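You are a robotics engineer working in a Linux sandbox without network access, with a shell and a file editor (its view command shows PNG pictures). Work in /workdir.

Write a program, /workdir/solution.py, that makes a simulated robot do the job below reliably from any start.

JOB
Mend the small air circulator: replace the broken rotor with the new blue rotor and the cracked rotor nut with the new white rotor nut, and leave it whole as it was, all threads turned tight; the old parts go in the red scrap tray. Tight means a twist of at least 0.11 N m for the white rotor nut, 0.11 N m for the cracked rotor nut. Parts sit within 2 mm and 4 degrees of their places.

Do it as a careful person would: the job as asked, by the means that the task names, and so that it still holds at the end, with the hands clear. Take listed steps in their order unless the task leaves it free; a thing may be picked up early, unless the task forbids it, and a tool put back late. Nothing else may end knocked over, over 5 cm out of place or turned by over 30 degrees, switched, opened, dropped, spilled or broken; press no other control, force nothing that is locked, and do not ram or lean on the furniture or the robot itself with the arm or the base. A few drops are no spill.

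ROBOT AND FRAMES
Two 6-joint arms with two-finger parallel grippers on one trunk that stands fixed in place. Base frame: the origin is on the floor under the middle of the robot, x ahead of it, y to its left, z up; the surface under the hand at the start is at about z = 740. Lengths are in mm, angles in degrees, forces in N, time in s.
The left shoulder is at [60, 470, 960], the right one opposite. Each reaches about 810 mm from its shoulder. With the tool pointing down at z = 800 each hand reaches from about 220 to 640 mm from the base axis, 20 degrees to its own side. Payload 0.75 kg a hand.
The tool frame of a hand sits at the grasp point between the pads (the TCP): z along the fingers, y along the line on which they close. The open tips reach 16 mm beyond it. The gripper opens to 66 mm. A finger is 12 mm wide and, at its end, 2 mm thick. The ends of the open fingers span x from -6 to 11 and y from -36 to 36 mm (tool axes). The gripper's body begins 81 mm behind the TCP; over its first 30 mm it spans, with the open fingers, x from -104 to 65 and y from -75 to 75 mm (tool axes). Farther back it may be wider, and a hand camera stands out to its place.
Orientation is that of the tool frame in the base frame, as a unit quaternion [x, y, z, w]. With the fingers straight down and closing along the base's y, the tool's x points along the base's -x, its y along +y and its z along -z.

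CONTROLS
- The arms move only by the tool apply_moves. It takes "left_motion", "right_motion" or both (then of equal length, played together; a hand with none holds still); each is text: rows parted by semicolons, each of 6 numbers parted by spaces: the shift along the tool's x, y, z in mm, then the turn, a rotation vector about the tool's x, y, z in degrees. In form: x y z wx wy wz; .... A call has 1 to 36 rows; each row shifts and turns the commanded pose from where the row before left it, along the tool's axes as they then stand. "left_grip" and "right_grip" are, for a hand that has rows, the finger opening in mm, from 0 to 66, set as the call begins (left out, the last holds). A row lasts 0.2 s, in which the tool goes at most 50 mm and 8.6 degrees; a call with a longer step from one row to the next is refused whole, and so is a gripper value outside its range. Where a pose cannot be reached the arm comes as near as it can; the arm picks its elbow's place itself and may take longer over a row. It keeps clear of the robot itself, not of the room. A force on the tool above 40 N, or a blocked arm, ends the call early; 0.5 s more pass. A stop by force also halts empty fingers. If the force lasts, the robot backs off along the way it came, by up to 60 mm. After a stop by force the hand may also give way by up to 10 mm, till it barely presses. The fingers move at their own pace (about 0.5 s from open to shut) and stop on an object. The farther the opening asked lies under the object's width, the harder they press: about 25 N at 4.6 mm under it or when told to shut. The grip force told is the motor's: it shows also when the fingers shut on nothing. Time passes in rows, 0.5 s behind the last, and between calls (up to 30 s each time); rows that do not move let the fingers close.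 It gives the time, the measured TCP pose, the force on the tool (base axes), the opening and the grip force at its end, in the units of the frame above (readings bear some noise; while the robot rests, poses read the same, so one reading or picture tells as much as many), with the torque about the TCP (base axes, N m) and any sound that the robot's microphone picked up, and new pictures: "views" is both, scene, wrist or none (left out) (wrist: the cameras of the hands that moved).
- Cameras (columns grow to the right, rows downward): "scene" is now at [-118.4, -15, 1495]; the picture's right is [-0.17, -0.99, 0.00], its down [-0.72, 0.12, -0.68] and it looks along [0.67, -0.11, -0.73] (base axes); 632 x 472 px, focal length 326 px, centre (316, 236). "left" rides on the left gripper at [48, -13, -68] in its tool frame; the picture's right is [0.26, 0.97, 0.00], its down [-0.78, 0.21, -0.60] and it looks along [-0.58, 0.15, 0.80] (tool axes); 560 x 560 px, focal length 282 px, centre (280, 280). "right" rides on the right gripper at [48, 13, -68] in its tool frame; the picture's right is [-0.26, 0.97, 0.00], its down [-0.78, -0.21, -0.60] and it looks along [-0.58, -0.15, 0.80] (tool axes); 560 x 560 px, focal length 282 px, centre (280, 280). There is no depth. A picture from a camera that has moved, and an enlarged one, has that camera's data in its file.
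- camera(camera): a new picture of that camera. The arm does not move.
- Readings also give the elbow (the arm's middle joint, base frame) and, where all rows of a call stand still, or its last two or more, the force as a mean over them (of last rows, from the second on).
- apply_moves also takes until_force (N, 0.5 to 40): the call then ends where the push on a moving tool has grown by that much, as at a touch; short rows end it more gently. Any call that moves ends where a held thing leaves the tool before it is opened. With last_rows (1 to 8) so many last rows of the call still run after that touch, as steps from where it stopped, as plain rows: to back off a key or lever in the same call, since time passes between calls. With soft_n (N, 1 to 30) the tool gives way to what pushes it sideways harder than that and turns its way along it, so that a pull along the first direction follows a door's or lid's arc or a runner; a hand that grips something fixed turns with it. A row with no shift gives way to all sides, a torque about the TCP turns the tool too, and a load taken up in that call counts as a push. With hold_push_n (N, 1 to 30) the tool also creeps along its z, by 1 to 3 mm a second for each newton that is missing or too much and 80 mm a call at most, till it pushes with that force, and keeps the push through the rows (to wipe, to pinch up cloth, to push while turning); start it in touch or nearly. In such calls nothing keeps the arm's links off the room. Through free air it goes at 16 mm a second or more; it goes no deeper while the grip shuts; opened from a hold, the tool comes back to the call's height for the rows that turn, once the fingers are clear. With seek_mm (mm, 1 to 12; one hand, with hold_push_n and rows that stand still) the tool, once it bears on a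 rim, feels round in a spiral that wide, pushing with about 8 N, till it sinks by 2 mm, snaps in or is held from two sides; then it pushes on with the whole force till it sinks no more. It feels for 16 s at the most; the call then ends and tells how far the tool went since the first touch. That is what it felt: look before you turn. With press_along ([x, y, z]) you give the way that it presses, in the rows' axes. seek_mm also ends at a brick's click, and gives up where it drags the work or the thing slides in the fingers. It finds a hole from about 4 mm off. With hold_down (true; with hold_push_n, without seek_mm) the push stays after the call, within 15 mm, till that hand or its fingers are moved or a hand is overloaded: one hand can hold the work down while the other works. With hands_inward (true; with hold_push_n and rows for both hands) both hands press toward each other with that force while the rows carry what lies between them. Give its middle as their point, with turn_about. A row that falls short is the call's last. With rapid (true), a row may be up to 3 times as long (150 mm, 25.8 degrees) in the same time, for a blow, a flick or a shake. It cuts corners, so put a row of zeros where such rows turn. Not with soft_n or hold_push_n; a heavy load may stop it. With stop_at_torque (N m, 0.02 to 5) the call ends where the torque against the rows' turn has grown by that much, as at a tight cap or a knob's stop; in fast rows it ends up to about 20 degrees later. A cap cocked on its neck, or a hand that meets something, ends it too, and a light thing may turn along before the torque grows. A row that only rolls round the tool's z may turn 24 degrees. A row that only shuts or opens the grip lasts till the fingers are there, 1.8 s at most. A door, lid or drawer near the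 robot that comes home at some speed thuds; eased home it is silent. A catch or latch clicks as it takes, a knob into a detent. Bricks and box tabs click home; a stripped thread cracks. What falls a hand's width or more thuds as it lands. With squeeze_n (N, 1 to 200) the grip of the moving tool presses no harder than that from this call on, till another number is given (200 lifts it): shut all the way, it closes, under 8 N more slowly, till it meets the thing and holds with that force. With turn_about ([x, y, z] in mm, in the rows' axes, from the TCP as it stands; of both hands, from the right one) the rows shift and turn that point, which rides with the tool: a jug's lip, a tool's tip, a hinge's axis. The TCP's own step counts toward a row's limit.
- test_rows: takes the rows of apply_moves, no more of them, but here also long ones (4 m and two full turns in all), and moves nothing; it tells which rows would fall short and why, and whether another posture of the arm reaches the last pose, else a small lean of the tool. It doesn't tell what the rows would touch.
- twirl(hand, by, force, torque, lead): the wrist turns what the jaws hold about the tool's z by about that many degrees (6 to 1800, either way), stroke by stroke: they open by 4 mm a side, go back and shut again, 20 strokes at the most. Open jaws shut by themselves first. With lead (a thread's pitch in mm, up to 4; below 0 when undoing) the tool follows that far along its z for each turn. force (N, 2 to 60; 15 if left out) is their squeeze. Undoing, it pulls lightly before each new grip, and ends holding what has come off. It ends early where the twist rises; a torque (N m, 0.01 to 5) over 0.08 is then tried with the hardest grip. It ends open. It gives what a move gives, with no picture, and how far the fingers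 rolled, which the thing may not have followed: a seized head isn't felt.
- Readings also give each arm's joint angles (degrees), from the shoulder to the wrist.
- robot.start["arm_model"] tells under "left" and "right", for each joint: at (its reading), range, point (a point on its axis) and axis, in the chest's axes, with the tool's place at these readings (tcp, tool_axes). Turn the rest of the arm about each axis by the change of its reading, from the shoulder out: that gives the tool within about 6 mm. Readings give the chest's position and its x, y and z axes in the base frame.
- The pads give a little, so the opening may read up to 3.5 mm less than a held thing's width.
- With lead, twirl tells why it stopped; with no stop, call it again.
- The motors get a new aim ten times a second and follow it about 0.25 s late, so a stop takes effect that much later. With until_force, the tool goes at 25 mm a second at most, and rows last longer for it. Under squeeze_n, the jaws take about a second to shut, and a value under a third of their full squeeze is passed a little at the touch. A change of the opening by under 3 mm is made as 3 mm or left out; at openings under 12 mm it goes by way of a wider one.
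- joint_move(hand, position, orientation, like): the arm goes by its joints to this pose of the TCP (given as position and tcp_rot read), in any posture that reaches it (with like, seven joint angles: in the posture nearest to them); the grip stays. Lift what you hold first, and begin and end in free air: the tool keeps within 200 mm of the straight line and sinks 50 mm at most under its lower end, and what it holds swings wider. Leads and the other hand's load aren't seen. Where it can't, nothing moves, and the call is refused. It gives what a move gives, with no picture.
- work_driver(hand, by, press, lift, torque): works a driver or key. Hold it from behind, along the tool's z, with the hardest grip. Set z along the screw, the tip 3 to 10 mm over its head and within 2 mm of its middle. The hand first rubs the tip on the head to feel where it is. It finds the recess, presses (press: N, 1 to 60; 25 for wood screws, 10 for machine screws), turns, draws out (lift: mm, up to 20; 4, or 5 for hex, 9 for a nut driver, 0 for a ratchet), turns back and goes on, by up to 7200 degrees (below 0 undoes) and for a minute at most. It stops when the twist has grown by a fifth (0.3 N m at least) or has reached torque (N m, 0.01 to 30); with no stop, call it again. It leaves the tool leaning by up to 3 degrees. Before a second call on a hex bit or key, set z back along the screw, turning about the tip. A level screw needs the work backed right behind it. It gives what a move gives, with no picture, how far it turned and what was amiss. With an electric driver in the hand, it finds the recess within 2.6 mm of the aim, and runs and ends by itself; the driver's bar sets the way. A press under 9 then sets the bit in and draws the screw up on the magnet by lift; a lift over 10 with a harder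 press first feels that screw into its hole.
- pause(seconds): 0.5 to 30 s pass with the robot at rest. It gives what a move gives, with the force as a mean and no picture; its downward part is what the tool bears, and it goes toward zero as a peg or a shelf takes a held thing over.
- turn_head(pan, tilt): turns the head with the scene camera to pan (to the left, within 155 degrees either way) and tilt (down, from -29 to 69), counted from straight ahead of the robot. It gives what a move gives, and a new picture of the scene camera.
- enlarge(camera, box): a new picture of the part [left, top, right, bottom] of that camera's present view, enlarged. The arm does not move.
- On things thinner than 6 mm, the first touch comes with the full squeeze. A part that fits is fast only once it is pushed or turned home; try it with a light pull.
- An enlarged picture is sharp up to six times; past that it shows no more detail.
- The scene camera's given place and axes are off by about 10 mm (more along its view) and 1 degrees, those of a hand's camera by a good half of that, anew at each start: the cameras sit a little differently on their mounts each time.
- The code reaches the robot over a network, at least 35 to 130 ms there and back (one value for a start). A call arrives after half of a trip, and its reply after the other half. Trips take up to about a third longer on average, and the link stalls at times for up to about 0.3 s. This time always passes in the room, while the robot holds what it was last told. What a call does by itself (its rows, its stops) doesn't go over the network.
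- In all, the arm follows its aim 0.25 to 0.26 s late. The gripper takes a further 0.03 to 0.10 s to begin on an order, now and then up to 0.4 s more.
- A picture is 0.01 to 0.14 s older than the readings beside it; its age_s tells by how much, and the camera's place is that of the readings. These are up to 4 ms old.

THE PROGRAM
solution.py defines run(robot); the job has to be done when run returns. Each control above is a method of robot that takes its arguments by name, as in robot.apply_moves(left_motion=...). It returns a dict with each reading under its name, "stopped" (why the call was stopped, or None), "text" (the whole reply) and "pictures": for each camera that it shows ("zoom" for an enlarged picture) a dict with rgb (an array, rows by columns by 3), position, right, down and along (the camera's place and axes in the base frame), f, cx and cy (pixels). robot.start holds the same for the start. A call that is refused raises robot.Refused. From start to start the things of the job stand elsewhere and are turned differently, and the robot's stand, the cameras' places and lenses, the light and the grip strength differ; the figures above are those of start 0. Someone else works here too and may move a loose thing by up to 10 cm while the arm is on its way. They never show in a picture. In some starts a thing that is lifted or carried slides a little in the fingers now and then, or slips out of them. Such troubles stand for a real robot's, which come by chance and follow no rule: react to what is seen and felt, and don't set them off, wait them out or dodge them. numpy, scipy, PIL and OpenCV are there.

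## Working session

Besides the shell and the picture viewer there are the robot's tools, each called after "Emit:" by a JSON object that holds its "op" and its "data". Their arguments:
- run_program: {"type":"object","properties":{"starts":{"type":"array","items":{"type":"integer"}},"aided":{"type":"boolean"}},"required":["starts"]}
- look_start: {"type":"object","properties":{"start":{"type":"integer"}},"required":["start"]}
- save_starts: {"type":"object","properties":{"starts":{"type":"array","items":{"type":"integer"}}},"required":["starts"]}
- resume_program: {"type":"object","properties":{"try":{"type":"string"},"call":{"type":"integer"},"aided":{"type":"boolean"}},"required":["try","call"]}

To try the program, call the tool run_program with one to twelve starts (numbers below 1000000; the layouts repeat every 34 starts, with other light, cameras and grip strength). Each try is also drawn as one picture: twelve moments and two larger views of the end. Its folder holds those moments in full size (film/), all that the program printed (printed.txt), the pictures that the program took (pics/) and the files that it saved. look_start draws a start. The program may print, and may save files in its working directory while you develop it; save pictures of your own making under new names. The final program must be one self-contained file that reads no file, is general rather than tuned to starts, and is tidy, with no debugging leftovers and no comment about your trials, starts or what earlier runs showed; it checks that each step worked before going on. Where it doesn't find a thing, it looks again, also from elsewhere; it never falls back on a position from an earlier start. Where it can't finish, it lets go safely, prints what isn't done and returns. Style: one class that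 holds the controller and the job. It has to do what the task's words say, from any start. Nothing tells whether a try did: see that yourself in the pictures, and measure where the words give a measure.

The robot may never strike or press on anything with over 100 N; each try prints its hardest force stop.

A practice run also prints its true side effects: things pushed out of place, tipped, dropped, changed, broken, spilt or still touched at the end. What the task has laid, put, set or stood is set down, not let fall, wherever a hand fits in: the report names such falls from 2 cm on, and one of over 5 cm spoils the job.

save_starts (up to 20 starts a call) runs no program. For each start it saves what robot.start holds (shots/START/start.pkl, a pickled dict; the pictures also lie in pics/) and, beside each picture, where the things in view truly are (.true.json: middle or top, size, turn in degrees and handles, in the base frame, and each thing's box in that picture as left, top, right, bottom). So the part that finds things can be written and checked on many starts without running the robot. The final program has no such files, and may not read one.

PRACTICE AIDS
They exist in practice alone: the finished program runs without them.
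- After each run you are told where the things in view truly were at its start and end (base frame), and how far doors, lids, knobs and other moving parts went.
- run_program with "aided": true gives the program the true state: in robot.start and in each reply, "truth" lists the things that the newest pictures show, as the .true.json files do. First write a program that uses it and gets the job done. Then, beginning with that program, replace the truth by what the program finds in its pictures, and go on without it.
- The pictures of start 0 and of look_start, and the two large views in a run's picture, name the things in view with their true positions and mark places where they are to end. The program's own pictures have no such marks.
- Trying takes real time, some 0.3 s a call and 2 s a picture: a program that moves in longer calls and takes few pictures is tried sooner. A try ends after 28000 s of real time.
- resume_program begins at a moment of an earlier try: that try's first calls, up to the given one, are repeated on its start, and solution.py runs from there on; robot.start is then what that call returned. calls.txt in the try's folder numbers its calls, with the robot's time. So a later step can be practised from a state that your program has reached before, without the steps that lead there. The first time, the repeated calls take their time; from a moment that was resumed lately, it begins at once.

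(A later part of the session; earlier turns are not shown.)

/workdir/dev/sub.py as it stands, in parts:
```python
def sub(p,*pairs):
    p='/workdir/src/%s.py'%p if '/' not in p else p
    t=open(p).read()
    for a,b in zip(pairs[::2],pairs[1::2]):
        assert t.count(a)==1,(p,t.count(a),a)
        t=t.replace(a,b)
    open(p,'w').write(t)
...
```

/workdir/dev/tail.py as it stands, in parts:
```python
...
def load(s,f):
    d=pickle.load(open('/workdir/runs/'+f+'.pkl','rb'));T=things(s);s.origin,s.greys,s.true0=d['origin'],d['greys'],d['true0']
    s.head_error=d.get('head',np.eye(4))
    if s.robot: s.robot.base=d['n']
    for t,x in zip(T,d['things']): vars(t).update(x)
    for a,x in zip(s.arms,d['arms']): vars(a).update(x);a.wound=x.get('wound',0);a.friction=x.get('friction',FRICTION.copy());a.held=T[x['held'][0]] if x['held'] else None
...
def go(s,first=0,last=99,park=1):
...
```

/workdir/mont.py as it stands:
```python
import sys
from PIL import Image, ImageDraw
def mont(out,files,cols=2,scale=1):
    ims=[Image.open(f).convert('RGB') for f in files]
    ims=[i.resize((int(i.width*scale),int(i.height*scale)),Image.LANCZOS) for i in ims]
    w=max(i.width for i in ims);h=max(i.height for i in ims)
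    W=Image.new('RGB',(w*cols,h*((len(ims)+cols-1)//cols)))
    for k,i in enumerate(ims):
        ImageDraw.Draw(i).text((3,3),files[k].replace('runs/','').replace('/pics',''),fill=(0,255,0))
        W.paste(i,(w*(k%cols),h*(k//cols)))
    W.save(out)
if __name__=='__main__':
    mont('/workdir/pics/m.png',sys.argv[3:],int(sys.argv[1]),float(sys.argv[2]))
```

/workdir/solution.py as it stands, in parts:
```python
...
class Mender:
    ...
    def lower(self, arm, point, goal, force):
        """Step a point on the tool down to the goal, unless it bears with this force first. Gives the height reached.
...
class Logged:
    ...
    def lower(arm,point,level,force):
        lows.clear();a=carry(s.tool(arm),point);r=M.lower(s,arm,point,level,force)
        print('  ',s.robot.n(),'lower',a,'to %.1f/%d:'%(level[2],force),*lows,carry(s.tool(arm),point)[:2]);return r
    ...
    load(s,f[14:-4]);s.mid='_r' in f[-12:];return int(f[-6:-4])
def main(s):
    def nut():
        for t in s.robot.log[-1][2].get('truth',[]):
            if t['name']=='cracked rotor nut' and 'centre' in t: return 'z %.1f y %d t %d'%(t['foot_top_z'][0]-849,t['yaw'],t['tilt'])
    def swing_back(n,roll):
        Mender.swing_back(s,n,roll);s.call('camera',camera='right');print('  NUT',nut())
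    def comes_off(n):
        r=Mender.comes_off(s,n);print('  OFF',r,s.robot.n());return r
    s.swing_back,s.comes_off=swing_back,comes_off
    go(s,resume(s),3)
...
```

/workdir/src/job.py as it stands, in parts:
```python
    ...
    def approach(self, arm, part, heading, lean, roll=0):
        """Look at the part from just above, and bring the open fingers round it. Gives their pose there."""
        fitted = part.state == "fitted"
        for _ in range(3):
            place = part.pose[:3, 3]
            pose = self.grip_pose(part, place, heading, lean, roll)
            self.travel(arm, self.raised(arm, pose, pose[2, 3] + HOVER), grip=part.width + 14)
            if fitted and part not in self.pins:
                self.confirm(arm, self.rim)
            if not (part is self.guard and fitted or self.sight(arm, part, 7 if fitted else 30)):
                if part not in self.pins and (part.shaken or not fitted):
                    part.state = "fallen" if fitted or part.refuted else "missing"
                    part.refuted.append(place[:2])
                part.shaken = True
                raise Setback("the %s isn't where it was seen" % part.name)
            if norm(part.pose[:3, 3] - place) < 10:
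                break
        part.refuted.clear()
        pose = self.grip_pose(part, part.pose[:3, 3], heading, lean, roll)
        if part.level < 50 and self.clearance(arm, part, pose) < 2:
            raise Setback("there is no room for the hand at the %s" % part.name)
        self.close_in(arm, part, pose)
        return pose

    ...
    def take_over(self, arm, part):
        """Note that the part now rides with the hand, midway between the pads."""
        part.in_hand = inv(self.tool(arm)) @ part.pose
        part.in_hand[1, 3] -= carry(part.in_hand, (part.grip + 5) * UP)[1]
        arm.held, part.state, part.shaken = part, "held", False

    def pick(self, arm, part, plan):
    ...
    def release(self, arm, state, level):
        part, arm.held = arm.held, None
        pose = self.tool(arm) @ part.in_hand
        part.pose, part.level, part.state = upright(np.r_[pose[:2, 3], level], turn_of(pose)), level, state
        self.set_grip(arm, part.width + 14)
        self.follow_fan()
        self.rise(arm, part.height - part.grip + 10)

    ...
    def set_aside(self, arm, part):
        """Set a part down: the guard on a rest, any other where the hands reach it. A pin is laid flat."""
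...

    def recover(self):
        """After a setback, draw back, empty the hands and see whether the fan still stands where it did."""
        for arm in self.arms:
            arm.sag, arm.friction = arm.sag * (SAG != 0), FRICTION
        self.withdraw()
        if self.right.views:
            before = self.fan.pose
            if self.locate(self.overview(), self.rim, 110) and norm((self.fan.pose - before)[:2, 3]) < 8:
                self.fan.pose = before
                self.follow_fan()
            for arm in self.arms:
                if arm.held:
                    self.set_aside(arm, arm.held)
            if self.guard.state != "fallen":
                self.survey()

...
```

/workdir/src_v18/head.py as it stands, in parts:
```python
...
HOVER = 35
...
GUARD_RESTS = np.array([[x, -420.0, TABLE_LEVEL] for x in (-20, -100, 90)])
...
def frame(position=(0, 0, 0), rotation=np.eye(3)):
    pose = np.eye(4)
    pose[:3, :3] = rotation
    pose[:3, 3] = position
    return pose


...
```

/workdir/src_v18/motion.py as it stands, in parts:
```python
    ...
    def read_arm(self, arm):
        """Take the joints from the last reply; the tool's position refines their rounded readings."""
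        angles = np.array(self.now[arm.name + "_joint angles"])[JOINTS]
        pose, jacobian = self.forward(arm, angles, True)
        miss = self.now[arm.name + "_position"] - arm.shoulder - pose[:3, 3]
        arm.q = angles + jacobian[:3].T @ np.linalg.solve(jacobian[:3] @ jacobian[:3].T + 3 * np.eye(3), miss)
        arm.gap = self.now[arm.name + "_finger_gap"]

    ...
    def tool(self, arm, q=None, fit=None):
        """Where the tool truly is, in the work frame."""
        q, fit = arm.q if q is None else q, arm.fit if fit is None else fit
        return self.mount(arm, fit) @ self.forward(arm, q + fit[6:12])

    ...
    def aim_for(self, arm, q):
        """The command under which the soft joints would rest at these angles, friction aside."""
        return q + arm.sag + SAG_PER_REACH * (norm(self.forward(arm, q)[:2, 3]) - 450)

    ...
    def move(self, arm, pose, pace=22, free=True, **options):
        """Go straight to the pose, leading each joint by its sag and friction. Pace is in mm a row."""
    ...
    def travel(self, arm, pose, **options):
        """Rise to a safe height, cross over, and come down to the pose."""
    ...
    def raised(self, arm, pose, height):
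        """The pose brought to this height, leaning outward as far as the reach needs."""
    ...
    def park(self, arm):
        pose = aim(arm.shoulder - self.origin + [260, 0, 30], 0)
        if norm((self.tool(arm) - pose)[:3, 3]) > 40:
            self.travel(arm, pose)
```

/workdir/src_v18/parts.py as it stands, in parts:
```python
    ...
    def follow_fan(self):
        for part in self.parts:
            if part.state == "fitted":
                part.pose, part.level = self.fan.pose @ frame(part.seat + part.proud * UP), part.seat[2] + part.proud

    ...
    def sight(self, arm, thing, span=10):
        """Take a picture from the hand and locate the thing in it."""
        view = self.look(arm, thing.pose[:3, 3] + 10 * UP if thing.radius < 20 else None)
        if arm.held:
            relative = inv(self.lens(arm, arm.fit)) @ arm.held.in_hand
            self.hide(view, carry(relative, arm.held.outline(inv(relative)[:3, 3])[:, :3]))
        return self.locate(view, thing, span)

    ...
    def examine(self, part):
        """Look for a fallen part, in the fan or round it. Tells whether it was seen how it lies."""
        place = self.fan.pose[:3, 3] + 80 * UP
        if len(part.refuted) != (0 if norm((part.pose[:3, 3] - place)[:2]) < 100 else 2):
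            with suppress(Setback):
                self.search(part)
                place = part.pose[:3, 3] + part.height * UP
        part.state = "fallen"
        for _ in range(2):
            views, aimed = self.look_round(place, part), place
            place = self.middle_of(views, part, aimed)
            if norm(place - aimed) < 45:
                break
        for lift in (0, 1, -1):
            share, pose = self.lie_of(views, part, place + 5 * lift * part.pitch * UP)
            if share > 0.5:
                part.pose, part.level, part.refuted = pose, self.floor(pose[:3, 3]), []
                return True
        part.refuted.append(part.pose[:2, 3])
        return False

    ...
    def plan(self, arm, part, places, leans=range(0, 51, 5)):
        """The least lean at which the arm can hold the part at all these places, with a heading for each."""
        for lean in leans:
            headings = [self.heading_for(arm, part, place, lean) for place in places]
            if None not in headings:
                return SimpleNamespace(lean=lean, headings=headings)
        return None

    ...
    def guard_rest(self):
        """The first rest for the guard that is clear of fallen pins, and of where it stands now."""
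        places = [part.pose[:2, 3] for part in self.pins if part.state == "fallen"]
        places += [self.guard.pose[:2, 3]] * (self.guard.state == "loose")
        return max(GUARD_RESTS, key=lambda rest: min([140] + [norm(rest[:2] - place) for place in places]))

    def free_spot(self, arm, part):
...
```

Emit:
{"op": "run_program", "data": {"starts": [441,434,449,438,437], "aided": true}}

```text
start 441: the program ran to its end; ended at 533 s after 318 calls; force stops 0; side effects: none; picture: runs/113_start441/film.png
truly, at the start (base frame, mm): blue rotor middle [520.0, 139.0, 763.0], turned -90.0 degrees; front guard middle [470.0, -35.0, 864.0], turned -90.0 degrees; white rotor nut middle [321.0, -5.0, 758.0], turned 66.0 degrees; guard pin middle [470.0, 57.0, 854.0], turned -90.0 degrees; guard pin middle [470.0, -127.0, 854.0], turned -90.0 degrees; broken rotor middle [463.0, -38.0, 835.0], turned -90.0 degrees; cracked rotor nut middle [470.0, -35.0, 858.0], turned -90.0 degrees; red scrap tray top [450.0, 319.0, 753.0], turned -90.0 degrees; small fan body middle [470.0, -35.0, 804.0], turned -90.0 degrees; fan parts board middle [450.0, 30.0, 750.0], turned -90.0 degrees; red scrap tray middle [450.0, 319.0, 760.0], turned -90.0 degrees
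truly, at the end (base frame, mm): blue rotor middle [520.0, 139.0, 763.0], turned -90.0 degrees; front guard middle [453.0, -455.0, 761.0], turned -90.0 degrees; white rotor nut middle [321.0, -5.0, 758.0], turned 66.0 degrees; guard pin middle [453.0, -364.0, 752.0], turned -79.0 degrees; guard pin middle [453.0, -548.0, 752.0], turned -101.0 degrees; broken rotor middle [461.0, -39.0, 835.0], turned -88.0 degrees; cracked rotor nut middle [372.0, 315.0, 762.0], turned 92.0 degrees; red scrap tray top [450.0, 319.0, 753.0], turned -90.0 degrees; red scrap tray middle [450.0, 319.0, 760.0], turned -90.0 degrees

start 434: the program ran to its end; ended at 505 s after 307 calls; force stops 0; side effects: none; picture: runs/113_start434/film.png
truly, at the start (base frame, mm): blue rotor middle [520.0, 139.0, 763.0], turned -90.0 degrees; front guard middle [470.0, -35.0, 864.0], turned -90.0 degrees; white rotor nut middle [490.0, -213.0, 758.0], turned -116.0 degrees; guard pin middle [470.0, 57.0, 854.0], turned -90.0 degrees; guard pin middle [470.0, -127.0, 854.0], turned -90.0 degrees; broken rotor middle [463.0, -38.0, 835.0], turned -90.0 degrees; cracked rotor nut middle [470.0, -35.0, 858.0], turned -90.0 degrees; red scrap tray top [450.0, 319.0, 753.0], turned -90.0 degrees; fan parts board middle [450.0, 30.0, 750.0], turned -90.0 degrees; small fan body middle [470.0, -35.0, 804.0], turned -90.0 degrees; red scrap tray middle [450.0, 319.0, 760.0], turned -90.0 degrees
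truly, at the end (base frame, mm): blue rotor middle [520.0, 139.0, 763.0], turned -90.0 degrees; front guard middle [451.0, -454.0, 761.0], turned -91.0 degrees; white rotor nut middle [490.0, -213.0, 758.0], turned -116.0 degrees; guard pin middle [453.0, -363.0, 753.0], turned -80.0 degrees; guard pin middle [449.0, -546.0, 752.0], turned -79.0 degrees; broken rotor middle [461.0, -39.0, 835.0], turned -89.0 degrees; cracked rotor nut middle [373.0, 315.0, 762.0], turned -64.0 degrees; red scrap tray top [450.0, 319.0, 753.0], turned -90.0 degrees; red scrap tray middle [450.0, 319.0, 760.0], turned -90.0 degrees

start 449: the program ran to its end; ended at 468 s after 286 calls; force stops 0; side effects: none; picture: runs/113_start449/film.png
truly, at the start (base frame, mm): blue rotor middle [520.0, 139.0, 763.0], turned -90.0 degrees; front guard middle [470.0, -35.0, 864.0], turned -90.0 degrees; white rotor nut middle [310.0, -227.0, 758.0], turned 81.0 degrees; guard pin middle [470.0, -127.0, 854.0], turned -90.0 degrees; broken rotor middle [463.0, -38.0, 835.0], turned -90.0 degrees; cracked rotor nut middle [470.0, -35.0, 858.0], turned -90.0 degrees; red scrap tray top [450.0, 319.0, 753.0], turned -90.0 degrees; fan parts board middle [450.0, 30.0, 750.0], turned -90.0 degrees; red scrap tray middle [450.0, 319.0, 760.0], turned -90.0 degrees; small fan body middle [470.0, -35.0, 804.0], turned -90.0 degrees
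truly, at the end (base frame, mm): blue rotor middle [520.0, 139.0, 763.0], turned -90.0 degrees; front guard middle [450.0, -456.0, 761.0], turned -90.0 degrees; white rotor nut middle [310.0, -227.0, 758.0], turned 81.0 degrees; guard pin middle [449.0, -364.0, 753.0], turned -87.0 degrees; guard pin middle [450.0, -548.0, 753.0], turned -91.0 degrees; broken rotor middle [462.0, -40.0, 835.0], turned -89.0 degrees; cracked rotor nut middle [377.0, 313.0, 762.0], turned -57.0 degrees; red scrap tray top [450.0, 319.0, 753.0], turned -90.0 degrees; red scrap tray middle [450.0, 319.0, 760.0], turned -90.0 degrees

start 438: the program ran to its end; ended at 507 s after 311 calls; force stops 0; side effects: none; picture: runs/113_start438/film.png
truly, at the start (base frame, mm): blue rotor middle [568.0, -2.0, 763.0], turned -4.0 degrees; front guard middle [570.0, -185.0, 864.0], turned -90.0 degrees; white rotor nut middle [586.0, -320.0, 758.0], turned 122.0 degrees; guard pin middle [570.0, -93.0, 854.0], turned -90.0 degrees; broken rotor middle [563.0, -188.0, 835.0], turned -90.0 degrees; cracked rotor nut middle [570.0, -185.0, 858.0], turned -90.0 degrees; red scrap tray top [550.0, 169.0, 753.0], turned -90.0 degrees; small fan body middle [570.0, -185.0, 804.0], turned -90.0 degrees; fan parts board middle [550.0, -120.0, 750.0], turned -90.0 degrees; red scrap tray middle [550.0, 169.0, 760.0], turned -90.0 degrees
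truly, at the end (base frame, mm): blue rotor middle [568.0, -2.0, 763.0], turned -4.0 degrees; front guard middle [550.0, -603.0, 761.0], turned -90.0 degrees; white rotor nut middle [586.0, -320.0, 758.0], turned 122.0 degrees; guard pin middle [551.0, -512.0, 753.0], turned -102.0 degrees; broken rotor middle [563.0, -189.0, 835.0], turned -90.0 degrees; cracked rotor nut middle [471.0, 165.0, 762.0], turned 44.0 degrees; red scrap tray top [550.0, 169.0, 753.0], turned -90.0 degrees; small fan body middle [570.0, -185.0, 804.0], turned -89.0 degrees; red scrap tray middle [550.0, 169.0, 760.0], turned -90.0 degrees

start 437: the program ran to its end; ended at 438 s after 270 calls; force stops 0; side effects: none; picture: runs/113_start437/film.png
truly, at the start (base frame, mm): blue rotor middle [470.0, 89.0, 763.0], turned -90.0 degrees; front guard middle [420.0, -85.0, 864.0], turned -90.0 degrees; white rotor nut middle [388.0, -264.0, 758.0], turned 84.0 degrees; guard pin middle [420.0, -177.0, 854.0], turned -90.0 degrees; broken rotor middle [413.0, -88.0, 835.0], turned -90.0 degrees; cracked rotor nut middle [420.0, -85.0, 858.0], turned -90.0 degrees; red scrap tray top [400.0, 269.0, 753.0], turned -90.0 degrees; small fan body middle [420.0, -85.0, 804.0], turned -90.0 degrees; fan parts board middle [400.0, -20.0, 750.0], turned -90.0 degrees; red scrap tray middle [400.0, 269.0, 760.0], turned -90.0 degrees; small air circulator leaflet middle [702.0, -23.0, 873.0], turned -86.0 degrees
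truly, at the end (base frame, mm): blue rotor middle [470.0, 89.0, 763.0], turned -90.0 degrees; front guard middle [400.0, -505.0, 761.0], turned -91.0 degrees; white rotor nut middle [388.0, -264.0, 758.0], turned 84.0 degrees; guard pin middle [401.0, -412.0, 752.0], turned -93.0 degrees; guard pin middle [399.0, -596.0, 752.0], turned -80.0 degrees; broken rotor middle [413.0, -88.0, 835.0], turned -90.0 degrees; cracked rotor nut middle [325.0, 264.0, 762.0], turned 131.0 degrees; red scrap tray top [400.0, 269.0, 753.0], turned -90.0 degrees; red scrap tray middle [400.0, 269.0, 760.0], turned -90.0 degrees; small fan body middle [420.0, -85.0, 804.0], turned -90.0 degrees
```

```bash
cd /workdir && for d in runs/113_*; do echo -n "${d##*_}: "; grep 'NUT\|OFF\|While' $d/out.txt | sed 's/  NUT//' | tr '\n' '|'; echo; done
```

```text
start434:  z 1.0 y -154 t 0| z 2.0 y 117 t 0| z 3.0 y 26 t 0| z 3.0 y -63 t 0| z 4.0 y -153 t 0| z 5.0 y 117 t 0| z 6.0 y 27 t 0| z 6.0 y -62 t 0|  OFF True 268|
start437:  z 1.0 y -149 t 0| z 2.0 y 120 t 0| z 3.0 y 29 t 0| z 3.0 y -63 t 0| z 4.0 y -153 t 0| z 5.0 y 117 t 0| z 6.0 y 27 t 0| z 6.0 y -64 t 0|  OFF True 229|
start438:  z 1.0 y 148 t 0| z 2.0 y 56 t 0| z 2.0 y -34 t 0| z 3.0 y -123 t 0| z 4.0 y 147 t 0| z 5.0 y 57 t 0| z 5.0 y -33 t 0| z 6.0 y -122 t 0|  OFF True 275|
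start441:  z 1.0 y -148 t 0| z 2.0 y 120 t 0| z 3.0 y 31 t 0| z 3.0 y -60 t 0| z 4.0 y -150 t 0| z 5.0 y 121 t 0| z 6.0 y 30 t 0| z 6.0 y -60 t 0|  OFF True 261|While putting the cracked rotor nut in the tray: the cracked rotor nut isn't where it was seen.|
start449:  z 1.0 y -151 t 0| z 2.0 y 119 t 0| z 3.0 y 30 t 0| z 3.0 y -61 t 0| z 4.0 y -150 t 0| z 5.0 y 118 t 0| z 6.0 y 28 t 0| z 6.0 y -63 t 0|  OFF True 252|
```

```bash
cd /workdir && python3 - <<'E'
import glob,re
n=0
for d in sorted(glob.glob('runs/*/out.txt')):
    b=d[5:8]
    if b not in ('041','049','055','057','062','074','083','084','089','095','097','101','103','107','111','113'): continue
    src=open(d[:-7]+'solution.py').read()
    main=src[src.rindex('def main(s)'):]
    if 'grip' in main or 'drop' in main.lower(): continue
    n+=1
    for m in re.findall(r'LOSE (.*?) \[(.*?)\]',open(d).read()): print(b,d[14:-8],m[0][:9],[round(float(x)) for x in m[1].split()],end='; ')
print('\n',n)
E
P=runs/112_start438/pics; python3 mont.py 4 0.55 $P/696_right.png $P/714_zoom.png $P/727_right.png $P/745_zoom.png $P/755_right.png $P/758_right.png $P/761_right.png $P/780_zoom.png;  grep 'camera$\|enlarge$\|head$\|joint_move' runs/112_start438/calls.txt | awk '$1>620{printf "%s%s ", $1, substr($4,1,1)}'
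```

```text
055 9 blue roto [50, 178, 118]; 074 26 guard [-19, -420, 74]; 084 204 guard [-18, -257, 138]; 084 210 guard [-1, 1, 137]; 103 373 cracked r [-155, -208, 183]; 103 373 cracked r [-162, 78, 29]; 111 425 broken ro [-7, -4, 88]; 111 425 broken ro [-11, -6, 91]; 
 129
625j 628c 629e 630j 633c 635j 637c 638j 641c 653j 657j 659e 660j 662c 663j 665e 666j 668c 669j 671c 672j 674c 675j 683j 687j 689e 690j 692c 693j 695e 696j 698c 699j 701c 702j 704c 705j 722e 723e 724e 725e 726e 
```

View /workdir/pics/m.png

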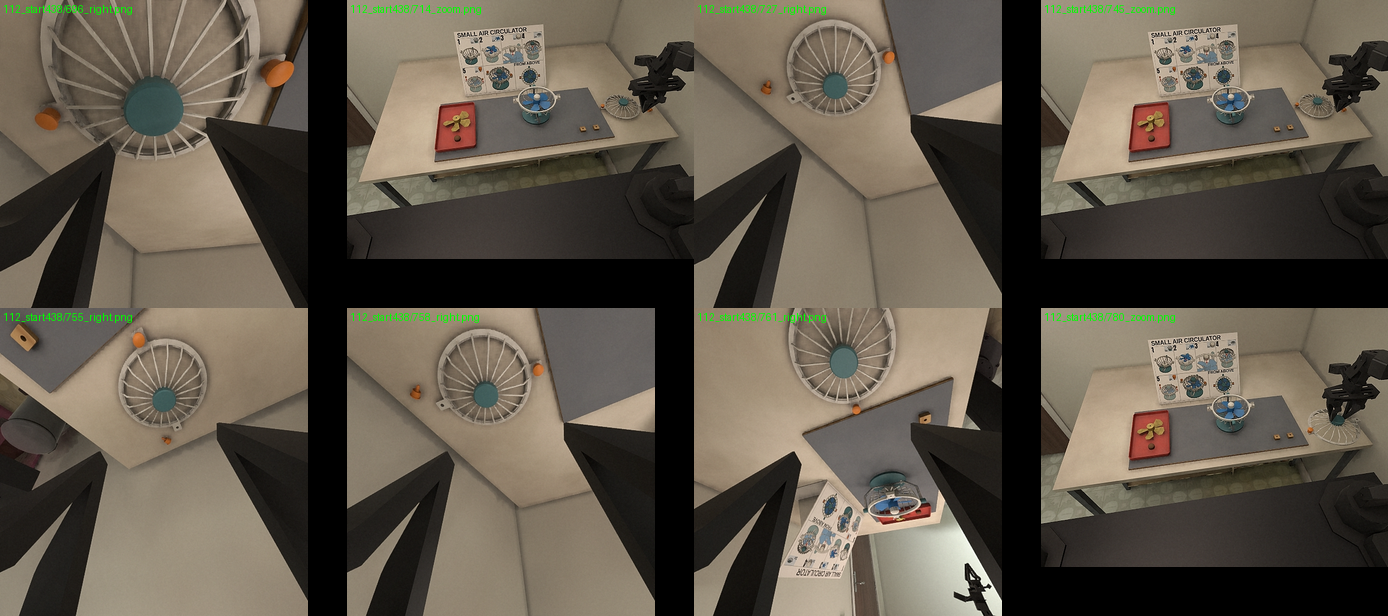

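```bash
cd /workdir && sed -n 1,18p src/parts.py; python3 - <<'E'
exec(open('/workdir/dev/sub.py').read())
sub('parts','''        """The first rest for the guard that is clear of fallen pins, and of where it stands now."""
''','''        """The first rest for the guard within reach that is clear of fallen pins, and of where it stands now."""
''','''        return max(GUARD_RESTS, key=lambda rest: min([140] + [norm(rest[:2] - place) for place in places]))
''','''        return max(GUARD_RESTS, key=lambda rest: (bool(self.plan(self.right, self.guard, [rest], [self.guard.lean])),
                                                  min([140] + [norm(rest[:2] - place) for place in places])))
''')
sub('job','''        arm.held, part.state, part.shaken = part, "held", False
''','''        arm.held, part.state, part.shaken, part.taken_at = part, "held", False, self.tool(arm)
''','''    def recover(self):
''','''    def empty_hand(self, arm):
        """Set down what the hand holds; where no place is found for it, lay it back where it was taken."""
        part = arm.held
        if part:
            with suppress(Setback):
                self.set_aside(arm, part)
        if arm.held:
            self.travel(arm, self.raised(arm, part.taken_at, part.taken_at[2, 3] + HOVER))
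            self.move(arm, part.taken_at, pace=6, free=False)
            self.release(arm, "fallen", part.level)

    def recover(self):
''','''                if arm.held:
                    self.set_aside(arm, arm.held)
            if self.guard''','''                self.empty_hand(arm)
            if self.guard''','''            for _ in range(3):
                with suppress(Setback):
                    if arm.held:
                        self.set_aside(arm, arm.held)
            with suppress(Setback):
                self.park(arm)
''','''            for action in (self.empty_hand, self.empty_hand, self.park):
                with suppress(Setback):
                    action(arm)
''')
E
cat > dev/d6.py <<'E'
def main(s):
    load(s,'113_start438/s03');s.robot.base=CALL
    for a in s.arms:
        s.read_arm(a);a.command=s.aim_for(a,a.q);a.in_step=False
    s.old_nut.state=s.old_rotor.state='scrapped'
    for p in (s.new_nut,s.new_rotor): p.state='fitted';p.level=p.seat[2]
    s.new_nut.proud=0
    for p in s.pins: p.latched=False
    for p in s.pins+[s.guard]: p.state='fallen';p.pose=frame(GUARD_RESTS[0]*[1,1,0])
    s.follow_fan()
    go(s,6,99)
VERBOSE=False;CALL=689
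E
```

```text
    # ------------------------------------------------------------------ the things

    @staticmethod
    def make_thing(name, outline, pitch, state="fixed", seat=None, level=0, turns=(0,), grain=1.0, **sizes):
        """A thing that can be found by its outline, searched in steps of its pitch and at these turns.

        A loose thing also has a radius, a height, and a tint (log of red and of blue over green, and of brightness)
        on a patch of some radius, centred at the height of its core. A part is gripped across its width, at the
        height of its grip or deeper by its room, with its axis at the pinch along the pads. It has a seat in the fan,
        enters that from the height of its entry, and has found its way once it is in by its bite.
        """
        return SimpleNamespace(name=name, outline=outline, pitch=pitch, state=state, seat=seat, level=level,
                               turns=turns, grain=grain, pose=frame(level * UP), proud=0, lean=0, refuted=[],
                               seen=state != "missing", shaken=False, **sizes)

    def make_parts(self):
        make = self.make_thing
```

```bash
cd /workdir && python3 - <<'E'
exec(open('/workdir/dev/sub.py').read())
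sub('job','''        if part:
            with suppress(Setback):
                self.set_aside(arm, part)
''','''        for _ in range(2):
            with suppress(Setback):
                if arm.held:
                    self.set_aside(arm, part)
''','(self.empty_hand, self.empty_hand, self.park)','(self.empty_hand, self.park)')
E
./mk.sh d6; P=runs/112_start442/pics; python3 mont.py 4 0.55 $P/609_zoom.png $P/652_zoom.png $P/801_zoom.png $P/624_zoom.png; sed -n '/def nut_outline/,/^$/p;/def sight(/,/^$/p;/def locate/,/^    def /p' src/parts.py
```

```text
    def nut_outline(nut, colour, eye):
        """In the hand's shade a nut's own colour doesn't stand out."""
        return silhouette(NUT, ANY if nut.state == "held" else colour, eye)

    def locate(self, view, thing, span):
        """Measure a standing thing within span of where it is believed to be. Tells whether it is there."""
        body = self.fan if thing is self.rim else thing
        pose = upright(np.r_[body.pose[:2, 3], body.level], turn_of(body.pose))
        pose = self.scan(view, thing, pose, span, thing.turns)[1]
        relative = inv(view.pose) @ pose
        distance = norm(carry(relative, thing.outline(inv(relative)[:3, 3])[:, :3]), axis=1).mean()
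        doubt = 8 if thing.shaken else 1 if view.camera == "right" else 3
        turn = 4 if len(thing.turns) > 1 else 1.5 if thing is self.fan else 0.01
        result = self.match(view, relative, thing.outline, [4, 4, 0.8 * doubt, 0.3 * doubt, 0.3 * doubt, turn],
                            max(4, 1.5 * thing.pitch * view.focal / distance), grain=thing.grain)
        found = result.hits >= 15 and result.share > 0.55 and result.odds < 25
        if found:
            body.pose = view.pose @ result.pose
        if body is self.fan:
            self.follow_fan()
        return found

    def sight(self, arm, thing, span=10):
    def sight(self, arm, thing, span=10):
        """Take a picture from the hand and locate the thing in it."""
        view = self.look(arm, thing.pose[:3, 3] + 10 * UP if thing.radius < 20 else None)
        if arm.held:
            relative = inv(self.lens(arm, arm.fit)) @ arm.held.in_hand
            self.hide(view, carry(relative, arm.held.outline(inv(relative)[:3, 3])[:, :3]))
        return self.locate(view, thing, span)
```

Emit:
{"op": "resume_program", "data": {"try": "112_start438", "call": 689, "aided": true}}

```text
start 438: the program ran to its end; ended at 1578 s after 250 calls; force stops 0; side effects: none; picture: runs/114_start438/film.png
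truly, at the start (base frame, mm): blue rotor middle [568.0, -2.0, 763.0], turned -4.0 degrees; front guard middle [570.0, -185.0, 864.0], turned -90.0 degrees; white rotor nut middle [586.0, -320.0, 758.0], turned 122.0 degrees; guard pin middle [570.0, -93.0, 854.0], turned -90.0 degrees; broken rotor middle [563.0, -188.0, 835.0], turned -90.0 degrees; cracked rotor nut middle [570.0, -185.0, 858.0], turned -90.0 degrees; red scrap tray top [550.0, 169.0, 753.0], turned -90.0 degrees; small fan body middle [570.0, -185.0, 804.0], turned -90.0 degrees; fan parts board middle [550.0, -120.0, 750.0], turned -90.0 degrees; red scrap tray middle [550.0, 169.0, 760.0], turned -90.0 degrees
truly, at the end (base frame, mm): blue rotor middle [568.0, -193.0, 835.0], turned -55.0 degrees; front guard middle [566.0, -190.0, 864.0], turned -94.0 degrees; white rotor nut middle [566.0, -190.0, 858.0], turned 72.0 degrees; guard pin middle [572.0, -98.0, 854.0], turned -149.0 degrees; guard pin middle [560.0, -282.0, 854.0], turned 75.0 degrees; broken rotor middle [574.0, 159.0, 767.0], turned -44.0 degrees; cracked rotor nut middle [476.0, 164.0, 762.0], turned 0.0 degrees; red scrap tray top [550.0, 169.0, 753.0], turned -90.0 degrees; small fan body middle [566.0, -190.0, 804.0], turned -94.0 degrees; red scrap tray middle [550.0, 169.0, 760.0], turned -90.0 degrees
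```

View /workdir/pics/m.png

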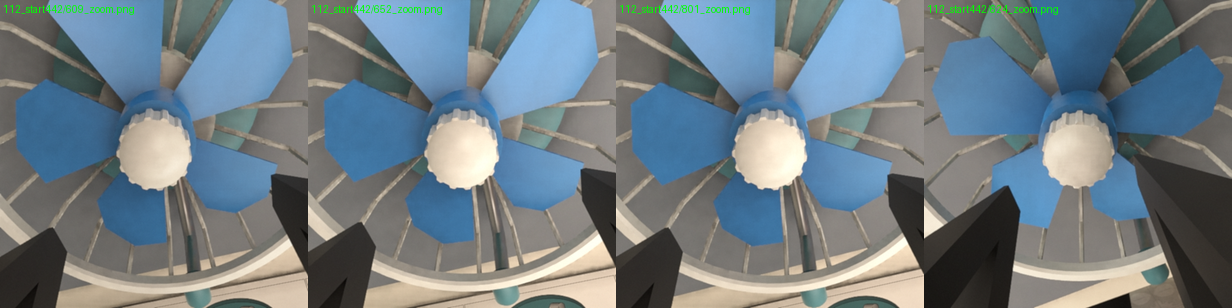

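```bash
cd /workdir && ls && wc -l src/* && cat mk.sh fin.sh && grep -n "def " src/job.py
```

```text
__pycache__
dev
f.sh
fin.sh
g.sh
h.sh
k.sh
mk.sh
mont.py
old
pics
runs
shots
show.sh
solution.py
src
src_v1
src_v10
src_v11
src_v12
src_v13
src_v14
src_v15
src_v16
src_v17
src_v18
src_v2
src_v3
src_v4
src_v5
src_v6
src_v7
src_v8
src_v9
start0
sum.sh
   247 src/head.py
   776 src/job.py
   333 src/motion.py
   468 src/parts.py
   323 src/vision.py
  2147 total
#!/bin/bash
# mk.sh experiment : build a development solution.py
cd /workdir; cat src/head.py src/motion.py src/vision.py src/parts.py $(ls src/job.py 2>/dev/null) dev/tail.py dev/res.py dev/$1.py > solution.py; python3 -m py_compile solution.py
#!/bin/bash
# build the final solution.py
cd /workdir; (cat src/head.py src/motion.py src/vision.py src/parts.py src/job.py; printf '\n\ndef run(robot):\n    Mender(robot).run()\n') > solution.py; python3 -m py_compile solution.py
4:    def approach(self, arm, part, heading, lean, roll=0):
28:    def close_in(self, arm, part, pose):
32:    def seize(self, arm, part, pose):
38:    def shut_on(self, arm, part):
44:    def take_over(self, arm, part):
50:    def pick(self, arm, part, plan):
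60:    def lift(self, arm, height):
68:    def release(self, arm, state, level):
76:    def set_down(self, arm, target, heading):
83:    def land(self, arm, heading, offset=0):
87:        def over(height):
108:    def insert(self, arm, heading):
127:    def pin_depths(self):
132:    def pin_patches(self):
140:    def pins_enter(self):
158:    def land_guard(self):
173:    def holds_fast(self, arm, force=4):
184:    def need(self, arm, part, places, leans=range(0, 51, 5)):
191:    def carry_to(self, arm, part, place):
199:    def bring_within_reach(self, arm, part, place, leans):
206:    def way_to(self, part, planner):
218:    def slide_fan(self, place):
235:    def put_fan_back(self):
240:    def set_aside(self, arm, part):
252:    def hold_anyhow(self, part, lean):
257:    def skim(self, place):
265:    def retrieve(self, part):
282:    def under_guard(self, pin, seen):
287:    def state_of(self, part):
302:    def stand_up(self, part):
326:    def sight_guard(self):
336:    def check_pins(self):
355:    def stand_over(self, part, roll):
362:    def twist(self, part, roll, push=0, pace=21):
371:    def let_go(self, part):
375:    def wrench(self, part, turn, push):
386:    def turn_fan_back(self):
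395:    def swing_back(self, nut, roll):
405:    def follow_thread(self, nut, turn):
409:    def unscrew(self):
429:    def comes_off(self, nut):
443:    def screw_on(self):
462:    def turn_down(self, nut, start, end, pace):
469:    def feel_down(self, nut, step):
486:    def prepare(self):
498:    def loosen_pin(self, pin):
508:    def pry_pin(self, pin):
538:    def lean_over(self, start, pivot, heading, angles, wound):
545:    def lay_guard_aside(self):
555:    def scrap(self, part, offset):
572:    def find_tray(self):
580:    def check_tray(self, parts):
590:    def fit_rotor(self):
602:    def check_seat(self, part):
609:    def fit_nut(self):
615:    def start_nut(self):
632:    def fit_guard(self):
647:    def pins_stand(self):
653:    def fasten_guard(self):
660:    def inspect_pin(self, pin):
669:    def press_pin(self, pin):
686:    def check_all(self):
695:    def scrap_places(self):
698:    def steps(self):
711:    def withdraw(self):
722:    def empty_hand(self, arm):
734:    def recover(self):
749:    def attempt(self, name, step):
760:    def give_up(self):
769:    def run(self):
```

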